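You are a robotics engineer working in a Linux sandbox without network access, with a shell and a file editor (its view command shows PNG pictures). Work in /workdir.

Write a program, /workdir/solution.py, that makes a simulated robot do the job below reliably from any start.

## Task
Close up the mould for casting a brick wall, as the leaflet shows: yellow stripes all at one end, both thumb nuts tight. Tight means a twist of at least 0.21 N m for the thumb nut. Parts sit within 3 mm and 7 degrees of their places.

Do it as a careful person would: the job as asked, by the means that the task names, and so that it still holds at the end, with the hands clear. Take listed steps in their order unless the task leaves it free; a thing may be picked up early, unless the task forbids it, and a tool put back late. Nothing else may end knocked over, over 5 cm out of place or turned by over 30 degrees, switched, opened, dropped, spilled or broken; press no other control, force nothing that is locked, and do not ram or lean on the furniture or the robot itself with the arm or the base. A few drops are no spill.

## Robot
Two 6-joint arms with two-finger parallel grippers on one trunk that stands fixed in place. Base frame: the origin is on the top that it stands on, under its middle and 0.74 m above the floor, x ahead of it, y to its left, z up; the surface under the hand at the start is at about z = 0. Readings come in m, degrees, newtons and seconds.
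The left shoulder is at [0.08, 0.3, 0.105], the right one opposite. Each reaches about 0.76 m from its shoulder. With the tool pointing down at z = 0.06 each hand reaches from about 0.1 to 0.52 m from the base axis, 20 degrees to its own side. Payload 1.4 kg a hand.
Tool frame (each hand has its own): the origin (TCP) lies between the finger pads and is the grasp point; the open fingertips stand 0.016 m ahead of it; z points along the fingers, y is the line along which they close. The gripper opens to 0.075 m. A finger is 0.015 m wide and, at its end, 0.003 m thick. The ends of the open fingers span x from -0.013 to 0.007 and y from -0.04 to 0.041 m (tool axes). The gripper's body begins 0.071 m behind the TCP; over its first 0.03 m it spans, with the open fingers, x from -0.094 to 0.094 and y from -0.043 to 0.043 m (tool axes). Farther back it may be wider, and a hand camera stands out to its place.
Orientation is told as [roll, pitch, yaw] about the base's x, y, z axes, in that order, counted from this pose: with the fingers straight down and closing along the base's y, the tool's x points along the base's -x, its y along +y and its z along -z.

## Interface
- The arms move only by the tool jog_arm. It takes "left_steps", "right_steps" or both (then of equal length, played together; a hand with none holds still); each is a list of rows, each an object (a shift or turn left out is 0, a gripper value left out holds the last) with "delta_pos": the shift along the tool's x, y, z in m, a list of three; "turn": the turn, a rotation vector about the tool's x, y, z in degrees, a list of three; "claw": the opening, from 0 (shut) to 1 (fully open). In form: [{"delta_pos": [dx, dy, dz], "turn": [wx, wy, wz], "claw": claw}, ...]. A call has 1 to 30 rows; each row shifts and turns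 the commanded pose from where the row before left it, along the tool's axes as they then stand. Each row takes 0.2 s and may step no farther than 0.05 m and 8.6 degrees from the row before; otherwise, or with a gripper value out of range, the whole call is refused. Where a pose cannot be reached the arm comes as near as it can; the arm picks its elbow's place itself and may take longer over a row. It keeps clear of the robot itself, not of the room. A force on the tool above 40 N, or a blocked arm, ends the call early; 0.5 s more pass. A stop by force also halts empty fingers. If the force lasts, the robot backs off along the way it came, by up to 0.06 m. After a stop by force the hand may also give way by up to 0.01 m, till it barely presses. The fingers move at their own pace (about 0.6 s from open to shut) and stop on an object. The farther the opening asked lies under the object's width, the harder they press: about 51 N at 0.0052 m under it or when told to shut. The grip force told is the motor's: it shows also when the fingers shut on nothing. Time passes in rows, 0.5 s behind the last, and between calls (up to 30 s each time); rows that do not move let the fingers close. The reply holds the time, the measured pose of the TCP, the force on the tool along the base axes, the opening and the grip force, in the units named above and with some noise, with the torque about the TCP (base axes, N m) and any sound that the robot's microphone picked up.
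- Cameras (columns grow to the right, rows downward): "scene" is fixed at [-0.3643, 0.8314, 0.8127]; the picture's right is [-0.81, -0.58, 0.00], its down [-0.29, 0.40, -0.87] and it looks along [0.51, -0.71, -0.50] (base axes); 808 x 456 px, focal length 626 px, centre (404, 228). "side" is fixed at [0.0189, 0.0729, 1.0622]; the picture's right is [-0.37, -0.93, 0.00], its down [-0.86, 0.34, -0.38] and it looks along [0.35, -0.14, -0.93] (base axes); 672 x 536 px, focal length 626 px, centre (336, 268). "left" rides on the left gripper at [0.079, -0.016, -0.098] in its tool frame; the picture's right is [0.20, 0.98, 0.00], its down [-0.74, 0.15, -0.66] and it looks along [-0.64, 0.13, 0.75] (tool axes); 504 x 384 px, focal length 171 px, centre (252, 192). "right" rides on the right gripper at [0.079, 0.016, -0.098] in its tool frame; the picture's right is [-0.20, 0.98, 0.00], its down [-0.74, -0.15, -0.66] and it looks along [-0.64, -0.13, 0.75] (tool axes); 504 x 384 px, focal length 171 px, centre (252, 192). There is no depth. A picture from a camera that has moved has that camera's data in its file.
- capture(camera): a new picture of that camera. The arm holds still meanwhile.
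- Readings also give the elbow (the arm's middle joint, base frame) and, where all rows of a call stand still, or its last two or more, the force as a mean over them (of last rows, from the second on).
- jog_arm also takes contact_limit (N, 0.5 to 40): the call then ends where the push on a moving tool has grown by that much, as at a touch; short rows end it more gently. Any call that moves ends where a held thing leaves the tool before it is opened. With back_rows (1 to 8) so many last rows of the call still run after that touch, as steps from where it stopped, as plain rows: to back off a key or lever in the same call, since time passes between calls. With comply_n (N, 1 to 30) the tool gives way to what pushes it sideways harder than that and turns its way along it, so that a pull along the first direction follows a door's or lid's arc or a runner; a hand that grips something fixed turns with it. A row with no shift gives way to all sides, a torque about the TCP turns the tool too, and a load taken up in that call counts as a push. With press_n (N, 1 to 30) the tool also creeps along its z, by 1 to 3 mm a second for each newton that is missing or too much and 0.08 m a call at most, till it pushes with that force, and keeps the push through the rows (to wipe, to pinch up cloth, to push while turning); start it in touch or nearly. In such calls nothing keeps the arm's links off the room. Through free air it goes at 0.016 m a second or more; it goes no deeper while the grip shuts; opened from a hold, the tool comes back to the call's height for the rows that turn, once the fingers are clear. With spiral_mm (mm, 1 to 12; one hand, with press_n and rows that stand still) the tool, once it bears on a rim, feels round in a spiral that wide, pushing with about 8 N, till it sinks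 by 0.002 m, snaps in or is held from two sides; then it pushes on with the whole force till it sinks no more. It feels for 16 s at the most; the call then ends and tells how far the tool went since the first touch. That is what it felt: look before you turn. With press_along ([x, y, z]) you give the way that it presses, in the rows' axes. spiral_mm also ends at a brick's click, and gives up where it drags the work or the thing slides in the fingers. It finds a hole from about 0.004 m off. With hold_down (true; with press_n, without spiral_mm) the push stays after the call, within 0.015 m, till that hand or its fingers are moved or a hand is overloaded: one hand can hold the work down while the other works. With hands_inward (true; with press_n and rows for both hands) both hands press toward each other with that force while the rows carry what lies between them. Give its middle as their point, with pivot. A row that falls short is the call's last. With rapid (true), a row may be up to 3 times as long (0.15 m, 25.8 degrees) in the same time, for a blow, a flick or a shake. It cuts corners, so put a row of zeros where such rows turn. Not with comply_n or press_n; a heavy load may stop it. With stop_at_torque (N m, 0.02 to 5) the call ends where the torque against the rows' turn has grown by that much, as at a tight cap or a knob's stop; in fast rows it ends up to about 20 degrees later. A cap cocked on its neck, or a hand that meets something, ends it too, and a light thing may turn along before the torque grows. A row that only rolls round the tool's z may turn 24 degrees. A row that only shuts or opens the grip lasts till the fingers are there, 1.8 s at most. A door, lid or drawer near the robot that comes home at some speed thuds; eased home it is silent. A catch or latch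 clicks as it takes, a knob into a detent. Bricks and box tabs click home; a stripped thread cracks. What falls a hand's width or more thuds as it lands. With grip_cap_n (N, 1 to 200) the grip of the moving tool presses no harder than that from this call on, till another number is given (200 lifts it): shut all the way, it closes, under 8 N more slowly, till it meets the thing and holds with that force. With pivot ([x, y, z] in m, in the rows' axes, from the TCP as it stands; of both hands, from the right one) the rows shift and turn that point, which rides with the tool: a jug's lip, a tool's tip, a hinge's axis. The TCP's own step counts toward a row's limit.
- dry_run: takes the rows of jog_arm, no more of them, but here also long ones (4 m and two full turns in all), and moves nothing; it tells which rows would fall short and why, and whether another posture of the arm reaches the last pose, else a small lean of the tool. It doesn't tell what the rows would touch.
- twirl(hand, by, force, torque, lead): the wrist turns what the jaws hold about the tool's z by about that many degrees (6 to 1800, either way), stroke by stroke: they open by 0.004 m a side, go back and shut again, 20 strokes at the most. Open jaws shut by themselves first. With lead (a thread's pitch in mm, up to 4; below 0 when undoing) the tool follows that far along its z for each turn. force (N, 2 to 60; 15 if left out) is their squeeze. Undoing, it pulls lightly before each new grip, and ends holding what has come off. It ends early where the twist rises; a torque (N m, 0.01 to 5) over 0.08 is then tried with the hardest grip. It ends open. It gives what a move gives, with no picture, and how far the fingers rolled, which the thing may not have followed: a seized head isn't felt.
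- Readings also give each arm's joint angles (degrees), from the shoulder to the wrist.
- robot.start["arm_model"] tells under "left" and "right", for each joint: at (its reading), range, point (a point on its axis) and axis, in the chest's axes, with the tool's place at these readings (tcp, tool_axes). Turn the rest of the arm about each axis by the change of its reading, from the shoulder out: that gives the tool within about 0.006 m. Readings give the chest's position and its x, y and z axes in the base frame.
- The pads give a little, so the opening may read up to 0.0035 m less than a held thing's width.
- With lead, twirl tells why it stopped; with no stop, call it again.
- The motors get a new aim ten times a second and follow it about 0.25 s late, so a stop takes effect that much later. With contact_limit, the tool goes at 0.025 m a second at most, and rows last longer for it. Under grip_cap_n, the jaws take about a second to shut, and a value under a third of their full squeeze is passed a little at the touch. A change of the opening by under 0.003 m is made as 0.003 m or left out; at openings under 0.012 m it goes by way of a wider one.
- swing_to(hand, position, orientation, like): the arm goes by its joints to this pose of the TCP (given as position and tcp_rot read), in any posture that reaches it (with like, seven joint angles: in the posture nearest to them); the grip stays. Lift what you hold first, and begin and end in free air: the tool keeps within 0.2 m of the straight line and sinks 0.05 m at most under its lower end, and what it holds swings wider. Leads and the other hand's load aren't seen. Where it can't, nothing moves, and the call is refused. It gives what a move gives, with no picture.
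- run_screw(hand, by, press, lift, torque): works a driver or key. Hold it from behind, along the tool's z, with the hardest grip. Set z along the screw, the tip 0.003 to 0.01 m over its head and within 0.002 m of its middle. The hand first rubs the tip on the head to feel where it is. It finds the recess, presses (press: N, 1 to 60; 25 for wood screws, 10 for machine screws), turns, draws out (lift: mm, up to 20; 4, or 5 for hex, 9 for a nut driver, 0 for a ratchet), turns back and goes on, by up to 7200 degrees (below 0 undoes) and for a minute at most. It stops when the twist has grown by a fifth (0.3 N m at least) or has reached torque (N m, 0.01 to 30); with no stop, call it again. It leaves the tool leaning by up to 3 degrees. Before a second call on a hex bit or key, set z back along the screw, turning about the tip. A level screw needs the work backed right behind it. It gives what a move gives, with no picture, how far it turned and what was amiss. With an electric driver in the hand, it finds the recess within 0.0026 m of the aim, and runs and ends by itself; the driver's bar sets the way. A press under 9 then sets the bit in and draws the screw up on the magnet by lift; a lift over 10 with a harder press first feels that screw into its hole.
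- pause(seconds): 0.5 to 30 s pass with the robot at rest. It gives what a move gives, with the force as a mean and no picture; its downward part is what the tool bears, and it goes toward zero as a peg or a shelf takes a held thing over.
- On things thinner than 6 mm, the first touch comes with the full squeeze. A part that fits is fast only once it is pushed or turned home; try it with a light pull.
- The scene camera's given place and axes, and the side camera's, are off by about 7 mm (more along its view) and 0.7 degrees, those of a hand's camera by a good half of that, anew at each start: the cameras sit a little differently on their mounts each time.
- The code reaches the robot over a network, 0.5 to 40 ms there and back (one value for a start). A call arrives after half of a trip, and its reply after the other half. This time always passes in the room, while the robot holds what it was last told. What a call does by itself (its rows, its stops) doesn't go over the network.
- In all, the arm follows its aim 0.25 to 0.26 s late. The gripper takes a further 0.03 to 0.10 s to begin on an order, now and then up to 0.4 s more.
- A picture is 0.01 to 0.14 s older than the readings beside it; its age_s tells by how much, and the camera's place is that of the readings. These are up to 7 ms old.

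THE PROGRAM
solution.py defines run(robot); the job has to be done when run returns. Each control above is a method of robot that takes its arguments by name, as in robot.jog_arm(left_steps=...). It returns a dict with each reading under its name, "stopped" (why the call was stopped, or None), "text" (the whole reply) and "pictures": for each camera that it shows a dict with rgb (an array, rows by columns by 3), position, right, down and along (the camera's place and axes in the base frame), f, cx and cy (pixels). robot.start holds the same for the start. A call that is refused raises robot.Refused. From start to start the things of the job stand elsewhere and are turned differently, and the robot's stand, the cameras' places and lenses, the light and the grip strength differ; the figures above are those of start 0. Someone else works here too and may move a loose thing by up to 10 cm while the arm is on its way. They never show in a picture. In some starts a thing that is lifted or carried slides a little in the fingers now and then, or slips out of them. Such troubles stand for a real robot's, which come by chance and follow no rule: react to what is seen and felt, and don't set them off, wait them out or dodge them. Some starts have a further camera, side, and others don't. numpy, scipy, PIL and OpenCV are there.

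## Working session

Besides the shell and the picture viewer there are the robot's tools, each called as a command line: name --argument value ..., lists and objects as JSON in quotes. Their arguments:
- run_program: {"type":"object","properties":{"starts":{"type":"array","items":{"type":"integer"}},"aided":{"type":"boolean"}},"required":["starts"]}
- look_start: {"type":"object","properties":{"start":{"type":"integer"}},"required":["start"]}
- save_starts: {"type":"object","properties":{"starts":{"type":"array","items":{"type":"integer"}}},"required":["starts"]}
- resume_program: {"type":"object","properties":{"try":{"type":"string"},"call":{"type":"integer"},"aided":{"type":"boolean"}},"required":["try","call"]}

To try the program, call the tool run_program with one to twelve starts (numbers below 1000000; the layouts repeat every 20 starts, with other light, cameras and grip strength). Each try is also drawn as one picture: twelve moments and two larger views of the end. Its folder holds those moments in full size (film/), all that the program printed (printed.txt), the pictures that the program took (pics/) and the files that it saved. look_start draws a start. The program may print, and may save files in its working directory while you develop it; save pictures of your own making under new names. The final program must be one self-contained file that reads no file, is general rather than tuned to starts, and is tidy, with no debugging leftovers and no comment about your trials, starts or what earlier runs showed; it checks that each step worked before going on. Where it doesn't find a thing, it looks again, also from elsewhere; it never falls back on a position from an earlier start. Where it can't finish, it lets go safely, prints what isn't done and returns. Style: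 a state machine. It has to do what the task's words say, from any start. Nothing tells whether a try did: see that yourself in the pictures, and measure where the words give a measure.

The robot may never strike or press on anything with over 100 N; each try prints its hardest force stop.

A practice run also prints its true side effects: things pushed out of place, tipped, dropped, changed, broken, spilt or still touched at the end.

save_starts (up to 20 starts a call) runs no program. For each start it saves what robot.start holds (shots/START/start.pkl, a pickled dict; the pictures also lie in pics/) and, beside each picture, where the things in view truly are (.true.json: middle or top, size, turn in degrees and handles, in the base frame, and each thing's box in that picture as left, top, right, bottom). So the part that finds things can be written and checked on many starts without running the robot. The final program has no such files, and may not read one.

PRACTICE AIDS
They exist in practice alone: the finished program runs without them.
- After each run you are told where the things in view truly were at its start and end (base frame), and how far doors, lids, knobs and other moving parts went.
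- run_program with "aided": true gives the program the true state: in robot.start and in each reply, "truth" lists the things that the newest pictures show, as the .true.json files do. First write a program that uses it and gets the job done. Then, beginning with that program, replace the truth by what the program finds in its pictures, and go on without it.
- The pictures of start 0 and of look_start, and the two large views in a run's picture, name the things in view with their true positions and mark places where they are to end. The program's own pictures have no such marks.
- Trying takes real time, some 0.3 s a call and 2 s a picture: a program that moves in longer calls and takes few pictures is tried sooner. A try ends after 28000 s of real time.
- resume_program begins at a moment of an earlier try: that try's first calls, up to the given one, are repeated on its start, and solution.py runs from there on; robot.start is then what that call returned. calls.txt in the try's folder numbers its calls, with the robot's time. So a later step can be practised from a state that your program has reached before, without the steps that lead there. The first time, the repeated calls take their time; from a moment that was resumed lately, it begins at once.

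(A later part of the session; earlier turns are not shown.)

```bash
cd /workdir && cat src/e_*.py src/f_*.py
```

```text
from d_arm import *


# ---------------------------------------------------------------------------
# Finding free ways and places to look from.
# ---------------------------------------------------------------------------

WAY_MARGIN, WAY_HEIGHT = 0.016, 0.042
LINK_COUNT = sum(len(balls) for balls in LINK_BEADS.values())
UPPER_ARM_SHAPE = column(0, 0, -0.04, UPPER_ARM, 0.045)
JOINT_COST = np.array([1.0, 1.0, 1.0, 0.5, 0.5, 0.25])


def clearance(balls, obstacles, limit=0.04, floor=0.0):
    """For each set of balls its least distance to the obstacles and to the table, up to the limit."""
    sets = balls.reshape(-1, *balls.shape[-2:])
    least = np.minimum((sets[..., 2] - sets[..., 3]).min(1) - floor, limit)
    for first in range(0, sets.shape[1], 32):
        centres, radii = sets[:, first:first + 32, :3], sets[:, first:first + 32, 3]
        middle = centres.mean(1)
        reach = (norm(centres - middle[:, None]) + radii).max(1)
        for obstacle in obstacles:
            near = np.flatnonzero(obstacle.distance(middle) - reach < least)
            if len(near):
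                least[near] = np.minimum(least[near], (obstacle.distance(centres[near]) - radii[near]).min(1))
    return least.reshape(balls.shape[:-2])


def arm_clearance(arm, joints, balls, obstacles, limit=0.04):
    """The clearance of balls on the arm from the obstacles, and of those on the hand from the arm's own upper arm."""
    on_hand = carry(inverse(arm.frames(joints)[1]), balls[..., :-LINK_COUNT, :3])
    own = (UPPER_ARM_SHAPE.distance(on_hand) - balls[..., :-LINK_COUNT, 3]).min(-1)
    return np.minimum(own, clearance(balls, obstacles, limit))


def hand_poses(arm, spots, lean=0.0, roll=0.0, side_lean=0.0):
    """Tool poses at the spots, leaning outward and sideways from straight down and rolled from the arm's heading."""
    heading = np.arctan2(*(spots - arm.shoulder)[..., 1::-1].T)
    return (flat(spots[..., 0], spots[..., 1], heading, spots[..., 2]) @ turn(1, -lean) @ turn(0, side_lean)
            @ POINT_DOWN @ turn(2, roll))


def high_poses(arm, count, random):
    """Joint angles that put the hand somewhere over the table."""
    heading, out = random.uniform(-2.2, 2.2, count), random.uniform(0.12, 0.55, count)
    spots = np.c_[arm.shoulder[:2] + out[:, None] * np.c_[np.cos(heading), np.sin(heading)],
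                  random.uniform(0.06, 0.24, count)]
    angles = random.uniform([-20, -115, -22], [50, 115, 22], (count, 3)) * DEG
    joints = arm.joints_at(hand_poses(arm, spots, *angles.T))
    return joints[arm.room(joints) > 4 * DEG]


def shortest_chain(nodes, passable):
    """The shortest chain of nodes from the first to the second whose links are all passable, or None."""
    costs = norm((nodes[:, None] - nodes) * JOINT_COST)
    costs = costs + 0.1 * costs ** 2 + 0.1
    passed = set()
    for _ in range(150):
        lengths, before = dijkstra(costs, indices=1, return_predecessors=True)
        if np.isinf(lengths[0]):
            break
        chain = [0]
        while chain[-1] != 1:
            chain.append(before[chain[-1]])
        for a, b in zip(chain, chain[1:]):
            if (a, b) not in passed and not passable(spaced(nodes[a], nodes[b], 2 * DEG)).all():
                costs[a, b] = costs[b, a] = np.inf
                break
            passed.add((a, b))
        else:
            return nodes[chain]
    return None


def free_way(arm, goal, obstacles, random):
    """Joint angles to pass through on a free way to the goal, or None. Only near its ends may it be tight or low."""
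    ends = np.array([arm.joints, goal])
    end_tools, end_balls = arm.frames(ends)[-1], arm.beads(ends, arm.width, arm.held)
    end_room, end_height = arm_clearance(arm, ends, end_balls, obstacles), clearance(end_balls, [], 1)

    def free(joints):
        from_ends = norm(arm.frames(joints)[-1][:, None, :3, 3] - end_tools[:, :3, 3])
        room = np.minimum((end_room - 0.3 * np.abs(end_room) - MM + 0.08 * from_ends).min(1), WAY_MARGIN)
        height = np.minimum((end_height - 3 * MM + 0.2 * from_ends).min(1), WAY_HEIGHT)
        balls = arm.beads(joints, arm.width, arm.held)
        return (arm_clearance(arm, joints, balls, obstacles, WAY_MARGIN) >= room) & (clearance(balls, [], 1) >= height)

    above = [arm.joints_at(shift(z=height) @ end_tools) for height in (0.02, 0.045, 0.07, 0.1)]
    above += [ends - [0, lift * DEG, 0, 0, 0, 0] for lift in (5, 12, 22)]
    near_ends = np.repeat(ends, 80, 0) + random.normal(0, 1, (160, 6)) * np.array([7, 12, 10, 12, 5, 12]) * DEG
    along = ends[0] + random.random((160, 1)) * (goal - ends[0]) + random.normal([0, -0.3, 0, 0, 0, 0], 0.25, (160, 6))
    nodes = ends
    for more in (above, [near_ends, along, high_poses(arm, 400, random)]):
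        more = np.vstack(more)
        more = more[arm.room(more) > DEG]
        nodes = np.vstack([nodes, more[in_batches(free, more)]]) if len(more) else nodes
        way = shortest_chain(nodes, free)
        if way is not None:
            return way
    return None


def sharpness(arm, joints, spots):
    """How many pixels a millimetre at each spot would get from each posture; 0 where the picture misses it."""
    view = View(arm.lens, arm.mount)
    view.add_hand(arm.mount, arm.width, 10)
    view.free[:12] = view.free[:, :12] = view.free[:, -12:] = 0
    tools = arm.frames(joints)[-1]
    pixels, depth = view.project(carry(inverse(tools), spots))
    to_eye = (tools @ arm.mount)[:, None, :3, 3] - spots
    return view.shows(pixels) * view.focal * MM / norm(to_eye) * np.sqrt(np.maximum(unit(to_eye)[..., 2], 0))
from e_planning import *


# ---------------------------------------------------------------------------
# Finding the parts: colour says roughly where, edges say exactly.
# ---------------------------------------------------------------------------

# Ranges of redness, blueness, lightness and lightness over the surroundings.
ANY = (-9, 9)
COLOURS = {"steel": ((-0.25, -0.03), (0.09, 0.27), (-0.4, 9), ANY),
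           "pink": ((0.17, 0.7), (0.02, 0.35), (-1.0, 9), ANY),
           "blue": ((-9, -0.15), (0.23, 9), ANY, ANY),
           "wood": ((-0.02, 0.3), (-0.6, -0.11), (-0.15, 9), ANY),
           "yellow": ((-0.1, 0.2), (-9, -0.45), (-0.25, 9), ANY),
           "white": ((-0.22, 0.0), (0.02, 0.22), (0.15, 9), (0.1, 9)),
           "green": ((-9, -0.25), (-9, -0.1), ANY, ANY),
           "orange": ((0.33, 1.0), (-9, -0.33), ANY, ANY),
           "black": ((-0.15, 0.35), (-0.14, 0.25), (-9, -0.35), (-9, -0.25)),
           "brass": ((0.0, 0.42), (-9, -0.6), (-9, 0.1), ANY),
           "mint": ((-0.45, -0.17), (-0.17, 0.2), ANY, ANY),
           "red": ((0.7, 9), (-0.4, 9), ANY, ANY),
           "paper": ((-0.2, 0.05), (0.0, 0.25), (0.2, 9), ANY)}
ON_TABLE = np.array([0.01, 0.01, 1e-5, 1e-4, 1e-4, 0.3])


def coloured(view, colour, pixels):
    low, high = np.array(COLOURS[colour], np.float32).T
    tints = sample(view.tints, pixels) / np.float32(1000)
    return np.clip(np.minimum(tints - low, high - tints).min(-1) / 0.06 + 0.5, 0, 1)


def unhidden(view, points, things, margin=1.0 * MM):
    """Which points are in the picture, and behind neither the hand nor one of the things."""
    mask = sample(view.free, np.round(view.project(points)[0]))
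    seen = mask > 0
    screens = [(thing.pose, thing.kind.screens, margin) for thing in things
               if (norm(thing.middle - points) < thing.kind.radius + 0.15).any()]
    if (mask == 2).any():
        screens.append((view.pose @ view.hand[0], view.hand[1], 1.2 * MM))
    for pose, solids, grown in screens:
        local = carry(inverse(pose), np.vstack([view.eye, points]))
        for solid in solids:
            seen &= ~solid.hides(local[0], local[1:], grown)
    return seen


def edges_facing(view, thing):
    """Points on the thing's edges that face the camera, and the edges' normals in the picture."""
    edges, eye = thing.kind.edges, carry(inverse(thing.pose), [view.eye])[0]
    one, other = (((eye - edges[:, :3]) * edges[:, k:k + 3]).sum(1) > 0 for k in (6, 9))
    edges = edges[np.where(edges[:, 12] > 0, one != other, one | other)]
    for solid in thing.kind.screens:
        edges = edges[~solid.hides(eye, edges[:, :3], -0.3 * MM)]
    points = carry(thing.pose, edges[:, :3])
    along = view.project(points + edges[:, 3:6] @ thing.pose[:3, :3].T * MM)[0] - view.project(points)[0]
    return points, unit(along) @ [[0, 1], [-1, 0]], norm(along)


def seen_edges(view, thing, others):
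    """The edge points that the picture shows, each with its normal and its worth for a fit."""
    points, normals, length = edges_facing(view, thing)
    seen = unhidden(view, points, [other for other in others if other is not thing])
    points, normals, length = points[seen], normals[seen], length[seen]
    pixels = view.project(points)[0]
    crowded = np.zeros(len(points), bool)
    a, b = cKDTree(pixels).query_pairs(3.0, output_type="ndarray").T
    side_by_side = (np.abs((normals[a] * normals[b]).sum(1)) > 0.9) & (norm(points[a] - points[b]) > 1.6 * MM)
    side_by_side &= np.abs(((pixels[a] - pixels[b]) * normals[a]).sum(1)) > 0.4 * norm(pixels[a] - pixels[b])
    crowded[a[side_by_side]] = crowded[b[side_by_side]] = True
    return points, normals, np.minimum(length, 1) * np.where(crowded, 0.15, 1)


def steps_across(view, pixels, normals, reach):
    """Where the colour steps along each normal, and how surely each place is an edge of that direction."""
    offsets = np.arange(-reach, reach + 0.01, 0.5)
    gx, gy = (sample(part, pixels[:, None] + offsets[:, None] * normals[:, None]) for part in view.gradient)
    nx, ny = normals.T[..., None, None]
    across, along = norm(gx * nx + gy * ny), norm(gy * nx - gx * ny)[:, 1:-1]
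    before, here, after = across[:, :-2], across[:, 1:-1], across[:, 2:]
    peak = (here >= before) & (here > after) & (here > 1.5 * along)
    places = offsets[1:-1] + 0.25 * (after - before) / np.maximum(2 * here - before - after, 1e-6)
    sure = peak * here ** 2 / (here ** 2 + 6.0 ** 2) * np.sqrt(here / (across.max(1, keepdims=True) + 1e-6))
    return np.where(peak, places, 99), sure


def fit(views, group, others, frame, doubt, scales=(2.5, 1.5, 1.0, 0.6, 0.5)):
    """Move a rigid group of things onto their edges in the pictures.

    doubt says how far it may shift and turn, in the given frame.
    Returns the share of the edges that were found, and how much edge should have shown.
    """
    total, found, expected = np.zeros(6), 0, 0
    for round_, scale in enumerate(scales):
        if round_ % 3 == 0:
            sights = [(view, thing, carry(inverse(thing.pose), points), normals, worth)
                      for view in views for thing in group
                      for points, normals, worth in [seen_edges(view, thing, [*others, *group])] if len(points)]
        knowledge, pull, found, expected = np.diag(doubt ** -2), -total / doubt ** 2, 0, 0
        for view, thing, points, normals, worth in sights:
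            points = carry(thing.pose, points)
            places, sure = steps_across(view, view.project(points)[0], normals, 2 * scale + 1)
            weight = sure * soft_weight(places, scale)
            best = np.arange(len(points)), weight.argmax(1)
            slope = view.slopes(points, normals) @ frame[:3, :3]
            slope = np.c_[slope, np.cross(carry(inverse(frame), points), slope)]
            weighted = slope.T * weight[best] * worth / 0.5 ** 2
            knowledge, pull = knowledge + weighted @ slope, pull + weighted @ places[best]
            found += (np.minimum(2 * sure * soft_weight(places, 1.5), 1).max(1) * worth).sum()
            expected += worth.sum()
        step = np.linalg.solve(knowledge, pull) * (1.4 if round_ < len(scales) - 1 else 1)
        total += step
        for thing in group:
            thing.pose = frame @ motion(step) @ inverse(frame) @ thing.pose
    return found / (expected + 3), expected


def upper_points(kind):
    """Points well inside the thing's outline."""
    points = part_beads(kind)[:, :3]
    if kind.radius > 0.05:
        points = points[np.abs(points[:, 0]) < kind.size[0] / 2 - 0.018]
        return points[::len(points) // 40 + 1] * [1, 1, 0] + UP * kind.solids[0].high[0, 2]
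    solid = kind.solids[0]
    return solid.middle + 0.65 * (solid.corners[::len(solid.low) // 4] - solid.middle)


def evidence(views, thing, others, shifts=np.zeros((1, 3))):
    """How well edges, colour and stripe agree with the thing at its pose and at shifted ones; each from 0 to 1."""
    kind = thing.kind
    patches = [(kind.colour, upper_points(kind))]
    if kind.stripe:
        patches.append(("yellow", spaced([kind.stripe, -0.02, 0], [kind.stripe, 0.02, 0], 0.005) + patches[0][1][0] * UP))
    sums, counts = np.zeros((3, len(shifts))), np.full((3, 1), 1e-6)
    for view in views:
        points, normals, length = edges_facing(view, thing)
        seen = np.flatnonzero(unhidden(view, points, others))
        seen = seen[::len(seen) // 120 + 1]
        doubled = np.c_[normals[:, 0] ** 2 - normals[:, 1] ** 2, 2 * normals.prod(1)] * np.minimum(length, 1)[:, None]
        sums[0] += (sample(view.grain, view.project(points[seen] + shifts[:, None])[0]) * doubled[seen]).sum((1, 2))
        counts[0] += norm(doubled[seen]).sum() + 1
        for row, (colour, points) in enumerate(patches, 1):
            points = carry(thing.pose, points)
            points = points[unhidden(view, points, others)]
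            sums[row] += coloured(view, colour, view.project(points + shifts[:, None])[0]).sum(1)
            counts[row] += len(points)
    return sums / counts


def merit(agreement):
    return agreement[0] + 0.3 * agreement[1] + 0.3 * agreement[2]


def nearest_views(views, spot, others, count):
    seeing = [view for view in views if unhidden(view, spot[None], others)[0]]
    return sorted(seeing, key=lambda view: norm(view.eye - spot) ** 1.5 / np.sqrt(view.eye[2]))[:count]


def square_of_shifts(reach, gap):
    steps = spaced(-reach, reach, gap)
    return np.array(list(itertools.product(steps, steps, [0])))


def search(views, kind, poses, others, reach):
    """The thing that best explains the pictures near one of the poses, and its merit."""
    shifts, trials = square_of_shifts(reach, max(reach / 5, 1.5 * MM)), []
    for pose in poses:
        merits = merit(evidence(views[:4], Thing(kind, pose), others, shifts))
        trials.append((merits.max(), shift(*shifts[merits.argmax()]) @ pose))
    results = []
    for _, pose in sorted(trials, key=lambda trial: -trial[0])[:3]:
        thing = Thing(kind, pose)
        slide_to_edges(views, thing, others)
        results.append((merit(evidence(views, thing, others))[0] - 0.06 * (tilt_of(pose) > 0.1), thing))
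    return max(results, key=lambda result: result[0])[::-1]


def slide_to_edges(views, thing, others):
    """Fit a thing that lies on the table, where it can only slide and spin."""
    return fit(views, [thing], others, shift(*thing.middle), ON_TABLE)


def ways_to_lie(kind):
    """The poses that a thing can come to rest in with its middle over the origin; upright first."""
    turns = [np.eye(4)]
    if kind.topples:
        slope = 0.0
        if kind.period == 0:
            rims = norm(kind.corners[:, :2]), kind.corners[:, 2]
            angles = np.arange(0, 40) * DEG
            heights = [np.max(rims[0] * np.cos(a) - (rims[1] - 0.6 * kind.size[2]) * np.sin(a)) for a in angles]
            slope = angles[np.argmax(np.diff(heights) > 0)]
        turns += [turn(1, np.pi / 2 - slope)] + [turn(0, np.pi / 2)] * (kind.period == np.pi)
    if kind in (NUT, CUP, RISER):
        turns.append(turn(1, np.pi))
    return [shift(*-carry(way, [kind.middle])[0, :2], kind.rest - carry(way, kind.corners)[:, 2].min()) @ way
            for way in turns]


def poses_near(kind, spot, yaw):
    if kind.radius > 0.05:
        return flat(*spot[:2], yaw + np.array([-3, -1.5, 0, 1.5, 3]) * DEG, spot[2])
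    poses = []
    for way in ways_to_lie(kind):
        span = (np.pi if kind.period else 2 * np.pi) if 0.1 < tilt_of(way) < 3 else kind.period
        poses += list(flat(*spot[:2], np.arange(0, span + 1e-3 * (span == 0), 15 * DEG)) @ way)
    return poses


def colour_map(views, colour, spots, others):
    """How much of the pictures' weight says that each spot has this colour."""
    votes, weights = np.zeros(spots.shape[:2]), np.zeros(spots.shape[:2])
    for view in views:
        free = view.free * (1 - view.robot)
        for thing in others:
            view.paint(free, carry(thing.pose, thing.kind.solids[0].corners), 0, 1)
        pixels, distance = view.project(spots)[0], norm(spots - view.eye)
        weight = (sample(free, pixels) == 1) * view.eye[2] * 0.2 ** 2 / distance ** 3
        votes += weight * coloured(view, colour, pixels)
        weights += weight
    return np.float32(votes / (weights + 0.03))


def footprint_filter(length, width, x, yaw, gap, radius):
    """Weights that favour a colour on an oblong and not round it."""
    steps = np.arange(-round(radius / gap), round(radius / gap) + 1) * gap
    along = steps[:, None] * np.cos(yaw) + steps * np.sin(yaw) - x
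    across = steps * np.cos(yaw) - steps[:, None] * np.sin(yaw)
    outside = np.maximum(np.abs(along) - length / 2, np.abs(across) - width / 2)
    inside, ring = outside < 0, (outside > 0.002) & (outside < 0.012)
    return np.float32(inside / inside.sum() - 0.8 * ring / ring.sum())


def likely_places(views, kind, others, span, height):
    """Places and yaws where the colour suggests a thing of this kind, the likeliest first."""
    large = kind.radius > 0.05
    gap = 3 * MM if large else 2 * MM
    x, y = (np.arange(low, high, gap) for low, high in span.T)
    spots = np.stack(np.broadcast_arrays(x[:, None], y, height), -1)
    body = colour_map(views, kind.colour, spots, others)
    stripe = colour_map(views, "yellow", spots, others) if kind.stripe else None
    yaws = np.arange(0, kind.period, 4 * DEG) if large else [0]
    length, width = kind.size[:2] if large else [0.85 * kind.size[0]] * 2
    scores = []
    for yaw in yaws:
        shape = yaw, gap, kind.radius + 0.014
        scores.append(cv2.filter2D(body, -1, footprint_filter(length, width, 0, *shape), borderType=0))
        if kind.stripe:
            scores[-1] += 0.7 * cv2.filter2D(stripe, -1, footprint_filter(0.008, width, kind.stripe, *shape), borderType=0)
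    best, which = np.max(scores, 0), np.argmax(scores, 0)
    while best.max() > 0.06:
        at = np.unravel_index(best.argmax(), best.shape)
        yield spots[at] * [1, 1, 0], yaws[which[at]], best[at]
        best[norm(spots - spots[at]) < 0.018] = 0


def find(views, kind, others, count, span=WORK_SPAN):
    """The likeliest things of a kind that the pictures show besides the others, each with its merit."""
    height = kind.rest + kind.solids[0].high[0, 2] if kind.radius > 0.05 or kind is WINDOW else 0.6 * kind.size[2]
    results = []
    for spot, yaw, score in itertools.islice(likely_places(views, kind, others, span, height), 2 + 2 * count):
        close = nearest_views(views, spot + UP * height, others, 7)
        if close:
            thing, worth = search(close, kind, poses_near(kind, spot + UP * kind.rest, yaw), others, 0.0075)
            results.append((thing, worth + 0.3 * min(score, 0.5)))
    chosen = []
    for thing, worth in sorted(results, key=lambda result: -result[1]):
        if all(norm(thing.middle - other.middle) > 0.015 for other in [*others, *(other for other, _ in chosen)]):
            chosen.append((thing, worth))
    return chosen


def find_leaflet(views, others):
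    """The leaflet stands along the far edge of the mat."""
    views = sorted(views, key=lambda view: -unhidden(view, carry(LEAFLET_PLACE, LEAFLET.edges[::10, :3]), []).sum())[:12]
    shifts, trials = square_of_shifts(0.03, 0.002) * [1, 1.6, 0], []
    for pose in LEAFLET_PLACE @ turn(2, np.arange(-5, 6) * DEG):
        edges = evidence(views, Thing(LEAFLET, pose), others, shifts)[0]
        trials.append((edges.max(), Thing(LEAFLET, shift(*shifts[edges.argmax()]) @ pose)))
    worth, leaflet = max(trials, key=lambda trial: trial[0])
    slide_to_edges(views, leaflet, others)
    return leaflet if worth > 0.3 else None
```

```bash
cd /workdir && cat src/g_*.py src/h_*.py src/i_*.py
```

```text
from f_finding import *


# ---------------------------------------------------------------------------
# Choosing how to hold a part, so that it can be both taken and put down.
# ---------------------------------------------------------------------------

TIP_CORNERS = np.array([[x, 0, FINGERTIP] for x in FINGER[0, 1:3]])
TIP_COUNT = int((FINGER_BEADS[:, 2] > -0.015).sum())
TIP_FLOOR = 1.5 * MM
TAKING_GAP, LEAVING_GAP, BACK_OFF = 7 * MM, 3.5 * MM, 0.042


@dataclass
class Grasp:
    """The tool's pose in the part's frame, and the part's width between the fingers."""
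    pose: np.ndarray
    width: float
    cost: float

    def opening(self, gap):
        return min(self.width + 2 * gap, FULL_OPENING)


def grasps_of(kind):
    large = kind.radius > 0.05
    covered = min(kind.size[2] - kind.grip, 0.014)
    azimuths = {np.pi: (0, np.pi / 2), 2 * np.pi: (0, np.pi)}.get(kind.period, (0,))
    leans = np.arange(-37.5, 38, 7.5) if large else np.arange(-82.5, 83, 7.5)
    grasps = []
    for azimuth, lean, along in itertools.product(azimuths, leans * DEG, (0, -0.02, 0.02, -0.04, 0.04)[:5 if large else 1]):
        pose = flat(along, 0, azimuth, kind.grip + covered / 2) @ turn(1, lean) @ POINT_DOWN
        pose = pose @ shift(MM, 0, covered / 2 - FINGERTIP)
        pose[2, 3] += max(kind.grip - 3 * MM * (kind.grip > 0.01) - carry(pose, TIP_CORNERS)[:, 2].min(), 0)
        grasps.append(Grasp(pose, np.ptp(kind.corners @ pose[:3, 1]), (lean / 0.5) ** 2 + (along / 0.03) ** 2))
    return grasps


def alike(kind, pose):
    """The poses in which the thing looks just as it does in this one."""
    return pose @ turn(2, np.arange(0, 2 * np.pi - 1e-6, kind.period or 10 * DEG))


def above_table(tools):
    low = carry(tools, TIP_CORNERS)[..., 2].min(-1)
    return shift(z=np.maximum(TIP_FLOOR - low, 0)) @ tools


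def backed_off(tools, distance=BACK_OFF):
    return shift(*np.moveaxis(unit(UP - tools[..., :3, 2]) * distance, -1, 0)) @ tools


def stance_costs(arm, stops, opening, obstacles):
    """How awkward it is for the hand to pass through each column of tool poses; inf where it cannot."""
    joints = arm.joints_at(stops)
    room = arm.room(joints).min(0)
    costs = np.full(len(room), np.inf)
    able = (room > 2.5 * DEG) & (np.abs(stops[0, :, 2, 1]) < 0.45)
    if able.any():
        joints = joints[:, able]
        balls = arm.beads(joints, opening)
        tips = np.r_[:TIP_COUNT, len(FINGER_BEADS):len(FINGER_BEADS) + TIP_COUNT]
        at_tips = clearance(balls[..., tips, :] + [0, 0, 4 * MM, 0], obstacles, 6 * MM).min(0)
        elsewhere = arm_clearance(arm, joints, np.delete(balls, tips, -2), obstacles, 0.025).min(0)
        cost = (3 * (1 - at_tips / (6 * MM)) ** 2 + 4 * (1 - elsewhere / 0.025) ** 4
                + np.maximum(1 - room[able] / (15 * DEG), 0) ** 2 + 0.2 * (joints[0, :, 5] / 2) ** 2)
        costs[able] = np.where((at_tips > 1.5 * MM) & (elsewhere > 3 * MM), cost, np.inf)
    return costs


def best_stances(arm, grasps, poses, obstacles, gap, rise=None):
    """For each grasp the least cost of holding a part at one of the poses, and the tool's pose for it.

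    With a rise the hand also has to come straight down from that height.
    """
    tools = above_table(poses[:, None] @ np.array([grasp.pose for grasp in grasps]))
    costs = np.full(tools.shape[:2], np.inf)
    level = np.abs(tools[..., 2, 1]) < 0.08
    widths = np.round([grasp.opening(gap) for grasp in grasps], 4)
    for opening in np.unique(widths):
        chosen = level & (widths == opening)
        stops = [backed_off(tools[chosen], distance) for distance in (0, BACK_OFF / 2, BACK_OFF)]
        if rise:
            stops += [shift(z=height) @ tools[chosen] for height in (rise / 2, rise)]
        costs[chosen] = in_batches(lambda some: stance_costs(arm, some.swapaxes(0, 1), opening, obstacles), np.stack(stops, 1), 60)
    best = costs.argmin(0), np.arange(len(grasps))
    return costs[best], tools[best]
from g_grasps import *


# ---------------------------------------------------------------------------
# The workplace: both arms, what is known to lie where, and looking round.
# ---------------------------------------------------------------------------

# Close to the shoulder, where nothing stands in the way: heading, lean, roll and side lean in degrees.
FIRST_LOOKS = ((0, 25, 0, 0), (-8, 30, 35, 0), (10, 15, -25, 10), (25, 30, -45, 0), (35, 20, 10, -10), (15, 38, 0, 0))


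SEARCH_ORDER = (LOWER, UPPER, PLATE, RACK, BASE, CUP, DOOR, VENT, NUT, RISER, COLLAR, WINDOW)


def table_spots(span, gap):
    x, y = (spaced(low, high, gap) for low, high in span.T)
    return np.stack(np.broadcast_arrays(x[:, None], y, 0), -1).reshape(-1, 3)


def span_round(spot, reach):
    return np.clip(spot[:2] + np.array([[-reach], [reach]]), *WORK_SPAN)


def sure_merit(kind):
    return 1.05 if kind.radius > 0.05 and kind is not RACK else 0.8


class Workplace:
    def __init__(self, robot):
        self.left, self.right = self.arms = Arm(robot, "left"), Arm(robot, "right")
        self.home = self.right.reading
        self.random = np.random.default_rng(0)
        self.things = []
        self.views = []
        self.unknown = [ANY_PART, ANY_LEAFLET]

    @property
    def stand(self):
        """The place of the robot's base, from where the right hand truly was at the start."""
        arm = self.right
        hand = arm.frames(arm.true_joints(joints_for(arm.side, self.home), arm.errors))[-1]
        return shift(*(hand - self.home)[:2, 3])

    def other(self, arm):
        return self.left if arm is self.right else self.right

    def of_kind(self, kind):
        return [thing for thing in self.things if thing.kind is kind]

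    def missing(self):
        return [kind for kind in SEARCH_ORDER if len(self.of_kind(kind)) < kind.count]

    def besides(self, *things):
        return [thing for thing in self.things if thing not in things]

    def obstacles(self, arm, ignore=(), other_joints=None):
        other = self.other(arm)
        joints = other.joints if other_joints is None else other_joints
        doubt = 0.005 if other.calibrated else 0.03
        balls = other.beads(joints, other.width)[2 * len(FINGER_BEADS):]
        tip = other.frames(joints)[-1][:3, 3]
        found = [column(x, y, z - r - doubt, z + r + doubt, r + doubt) for x, y, z, r in [*balls[::2], [*tip, 0.05]]]
        found += [obstacle for thing in self.besides(*ignore) for obstacle in obstacles_of(thing)]
        return ROOM + self.unknown + robot_stand(self.stand) + found

    def travel(self, arm, goal):
        """Move the arm to these joint angles by a free way; False if there is none."""
        way = free_way(arm, goal, self.obstacles(arm), self.random)
        if way is not None:
            arm.follow(way)
        return way is not None

    def look(self, arm):
        view, other = arm.look(), self.other(arm)
        view.add_robot(np.vstack([arm.beads(arm.joints, arm.width)[-LINK_COUNT:], moved_beads(self.stand, STAND_BEADS),
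                                  other.beads(other.joints, other.width)[2 * len(FINGER_BEADS):]]))
        if not self.left.calibrated:
            self.views.append(view)
        return view

    def near_shoulder(self, arm, heading, out, height, *angles):
        spot = arm.shoulder * [1, 1, 0] + [out * np.cos(heading), out * np.sin(heading), height]
        return arm.joints_at(hand_poses(arm, spot, *angles))

    def rest_joints(self, arm):
        return self.near_shoulder(arm, (15 if arm is self.left else 0) * DEG, 0.17, 0.17)

    def rest(self, arm):
        goal = self.rest_joints(arm)
        if norm(arm.joints - goal) > 6 * DEG and not any(self.travel(arm, goal) for _ in range(3)):
            raise Trouble(f"the {arm.side} arm found no free way back")

    def find_mat(self):
        """Draw both hands in, then find where the robot stands by the mat."""
        arm = self.right
        for each in self.arms:
            each.follow([each.joints, self.rest_joints(each)])
            each.set_fingers(0.015)
        for out in (0.26, 0.29, 0.23):
            for heading, *angles in np.array(FIRST_LOOKS) * DEG:
                arm.follow([arm.joints, self.near_shoulder(arm, heading, out, 0.17, *angles)])
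                self.look(arm)
                if arm.sightings:
                    arm.calibrate()
            if len(arm.sightings) >= 4:
                return self.settle(arm)
        raise Trouble("the work mat was not found")

    def settle(self, arm):
        """Calibrate the arm and bring its pictures into line with the grid and the border of the mat."""
        arm.calibrate()
        views = [view for view in self.views if view.arm is arm]
        for view in views:
            view.pose = arm.camera_at(view.told, arm.errors)
        arm.stand = shift(*arm.errors[:2]) @ shift(*mat_offset(views)) @ arm.stand
        arm.errors[:2] = 0
        arm.sightings = []
        for view in views:
            arm.place(view)
        arm.calibrate()
        arm.mat_colour = np.median([view.mat_colour for view in views if view.mat_colour is not None], 0)
        for view in views:
            view.mat_colour = arm.mat_colour if view.mat_colour is None else view.mat_colour
        if not self.left.sightings:
            self.left.stand = self.stand

    def lookouts(self, arm, spots):
        """Free postures, how much room each leaves, and how well each shows each spot."""
        postures, obstacles = high_poses(arm, 5000, self.random), self.obstacles(arm)
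        room = in_batches(lambda some: arm_clearance(arm, some, arm.beads(some, arm.width, arm.held), obstacles), postures)
        postures, room = postures[room > 0.018], room[room > 0.018]
        return postures, room, np.minimum(in_batches(lambda some: sharpness(arm, some, spots), postures), 1.0) ** 2

    def survey(self, arm, count, span=WORK_SPAN, earlier=()):
        """Look over a part of the table from the postures that show most of what has been seen least."""
        self.rest(self.other(arm))
        spots, views = table_spots(span, np.ptp(span, axis=0).max() / 28), []
        seen = np.zeros(len(spots))
        for view in earlier:
            seen += view.shows(view.project(spots)[0]) * (view.focal * MM / norm(spots - view.eye)) ** 2 / 2
        postures, room, shown = self.lookouts(arm, spots)
        on_mat = ((spots[:, :2] > MAT_SPAN[0]) & (spots[:, :2] < MAT_SPAN[1])).all(1) * (not arm.calibrated)
        for number in range(count):
            gain = (1 - np.exp(-2 * shown)) @ (np.exp(-2 * seen) + on_mat * (0.03 if number > 4 else 0.3))
            gain = gain / (1 + 0.25 * norm((postures - arm.joints) * JOINT_COST))
            gain *= room > (0.018 if len(arm.sightings) > 3 else 0.035)
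            for best in np.argsort(-gain)[:5]:
                if gain[best] > 0 and self.travel(arm, postures[best]):
                    views.append(self.look(arm))
                    seen += shown[best]
                    room[norm(postures - postures[best]) < 30 * DEG] = 0
                    break
            if arm.sightings and not arm.calibrated:
                arm.calibrate()
        return views

    def calibrate(self, arm, count):
        self.survey(arm, count, earlier=self.views)
        if len(arm.sightings) < 5:
            raise Trouble(f"the {arm.side} camera has seen too little of the mat")
        arm.calibrated = True
        self.settle(arm)

    def nearer_arm(self, spot):
        return min(self.arms, key=lambda arm: norm(arm.shoulder - spot) + 0.1 * (arm is self.left))

    def identify(self, kind, views, span=WORK_SPAN):
        """Add the missing things of this kind that the pictures show; doubtful ones get a closer look first."""
        for thing, worth in find(views, kind, self.things, kind.count - len(self.of_kind(kind)), span)[:3]:
            if len(self.of_kind(kind)) == kind.count or worth < 0.45:
                break
            if worth > sure_merit(kind) or self.confirm(thing):
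                self.things.append(thing)

    def confirm(self, thing):
        """Look at a thing closely from three sides; true if it is there."""
        close = self.survey(self.nearer_arm(thing.middle), 3, span_round(thing.middle, 0.012))
        poses = poses_near(thing.kind, thing.middle * [1, 1, 0] + UP * thing.kind.rest, yaw_of(thing.pose))
        best, worth = search(close, thing.kind, poses, self.things, 0.006)
        thing.pose = best.pose
        found, _ = slide_to_edges(close, thing, self.things)
        print("  confirm", thing.kind.name, thing.middle * 1000, round(worth, 2), round(found, 2))  # dbg
        return found > 0.45 and worth > (0.35 if thing.kind is WINDOW else 0.85 * sure_merit(thing.kind))
from h_workplace import *


# ---------------------------------------------------------------------------
# The steps of the leaflet, and planning one pick and place.
# ---------------------------------------------------------------------------

THREAD, PITCH = 7 * MM, 1.25 * MM


@dataclass(eq=False)
class Seat:
    """Where a part belongs on another, and how deep it sinks after meeting what guides it."""
    step: int
    kind: Kind
    on: Kind
    place: np.ndarray
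    depth: float
    part: Thing = None
    troubles: int = 0

    @property
    def thread(self):
        """How much of that depth has to be screwed."""
        return THREAD if self.kind is NUT else 0.0


def leaflet_seats():
    rows = [(2, LOWER, BASE, (0, 0, 9), 3),
            (3, WINDOW, LOWER, (*WINDOWS[0], 5), 7), (3, VENT, LOWER, (*VENT_HOLE, 5), 7),
            (3, WINDOW, LOWER, (*WINDOWS[1], 5), 7), (3, DOOR, LOWER, (*DOORWAY, 5), 7),
            (4, UPPER, LOWER, (0, 0, 18), 12),
            (5, PLATE, BASE, (0, 0, 43), 37),
            *[(6, COLLAR, BASE, (x, 0, 53), 27) for x in STUDS],
            *[(7, NUT, BASE, (x, 0, 63), 17) for x in STUDS],
            *[(8, RISER, PLATE, (*at, 0.5), 9.5) for at in AIR_HOLES], (8, CUP, PLATE, (*GATE, 0.3), 9.7)]
    return [Seat(step, kind, on, shift(*np.array(at) * MM), depth * MM) for step, kind, on, at, depth in rows]


@dataclass
class Move:
    """Which arm takes which part in which grasp, and where it puts it."""
    cost: float
    arm: Arm
    part: Thing
    grasp: Grasp
    taking: np.ndarray
    leaving: np.ndarray
    spot: np.ndarray = None


def nearest_alike(kind, pose, wanted):
    """Of the poses in which the thing looks as it does in this one, the one least turned from the wanted one."""
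    relative = inverse(pose) @ wanted
    yaw = np.arctan2(relative[1, 0] - relative[0, 1], relative[0, 0] + relative[1, 1])
    return pose @ turn(2, yaw - wrap(yaw, kind.period) if kind.period else yaw)


def hover_height(seat, pose):
    return max(seat.depth + 0.008, WAY_HEIGHT - pose[2, 3])


class Planner:
    """Plans how to bring one part to a pose: in one grasp, or by way of a free spot on the table."""

    def __init__(self, place, part):
        self.place, self.part, self.grasps = place, part, grasps_of(part.kind)
        self.obstacles = {arm: place.obstacles(arm, [part], place.rest_joints(place.other(arm))) for arm in place.arms}

    def stances(self, pose, gap=TAKING_GAP, rise=None):
        return {arm: best_stances(arm, self.grasps, alike(self.part.kind, pose), obstacles, gap, rise)
                for arm, obstacles in self.obstacles.items()}

    def link(self, taking, leaving):
        moves = []
        for arm in self.place.arms:
            costs = taking[arm][0] + leaving[arm][0] + [grasp.cost for grasp in self.grasps]
            best = costs.argmin()
            moves.append(Move(costs[best] + 0.3 * (arm is self.place.left), arm, self.part, self.grasps[best],
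                              taking[arm][1][best], leaving[arm][1][best]))
        return min(moves, key=lambda move: move.cost)

    def free_poses(self, count):
        """Poses for the part to rest in on the table, the roomiest and handiest first."""
        kind, random = self.part.kind, self.place.random
        ways = np.array([way for way in ways_to_lie(kind) if way[2, 2] > min(self.part.pose[2, 2], 0.9) - 0.5])
        spots = random.uniform(*WORK_SPAN + [[0.05], [-0.05]], (3000, 2))
        poses = flat(*spots.T, random.uniform(-np.pi, np.pi, len(spots)), -kind.rest) @ random.choice(ways, len(spots))
        room = clearance(moved_beads(poses, part_beads(kind)), self.obstacles[self.place.right], 0.04, -1)
        reach = np.array([norm(poses[:, :3, 3] - arm.shoulder) for arm in self.place.arms])
        unhandy = np.maximum(np.abs(reach - 0.32) - 0.08, 0)
        unhandy = unhandy.sum(0) if norm(self.part.middle - self.place.right.shoulder) > 0.45 else unhandy[1]
        order = np.argsort(unhandy - 2 * room + 0.05 * random.random(len(room)))
        return poses[order[room[order] > 0.012][:count]]

    def plan(self, end, rise):
        """The move to make first, with the cost of the whole plan."""
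        taking, leaving = self.stances(self.part.pose), self.stances(end, LEAVING_GAP, rise)
        best = self.link(taking, leaving)
        for tried, pose in enumerate(self.free_poses(40)):
            if best.cost < 7 + 0.3 * tried:
                break
            there = self.stances(pose)
            first = self.link(taking, there)
            first.cost += self.link(there, leaving).cost + 3
            first.spot = pose
            best = min(best, first, key=lambda move: move.cost)
        return best


NUT_OPENING = 0.046


@dataclass
class Stroke:
    """How a hand turns a nut: its pose in the nut's frame at the start, and how far it can turn from there."""
    arm: Arm
    start: np.ndarray
    sweep: float


def longest_stroke(place, nut):
    """The stroke that turns a nut farthest with an upright hand, or None."""
    gap, best, stroke = 5 * DEG, 0, None
    turns = turn(2, -np.arange(0, 4 * np.pi, gap))
    for arm in place.arms:
        obstacles = place.obstacles(arm, [nut], place.rest_joints(place.other(arm)))
        for grasp in (grasp for grasp in grasps_of(NUT) if grasp.cost < 2):
            hands = turns @ grasp.pose
            able = stance_costs(arm, np.array([nut.pose @ hands, backed_off(nut.pose @ hands)]), NUT_OPENING, obstacles) < 2.5
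            edges = np.flatnonzero(np.diff(np.r_[0, able, 0])).reshape(-1, 2)
            for first, after in edges:
                sweep = min((after - first - 1) * gap, 230 * DEG)
                if sweep / (1 + 3 * grasp.cost) > best:
                    best, stroke = sweep / (1 + 3 * grasp.cost), Stroke(arm, hands[first], sweep)
    return stroke
```

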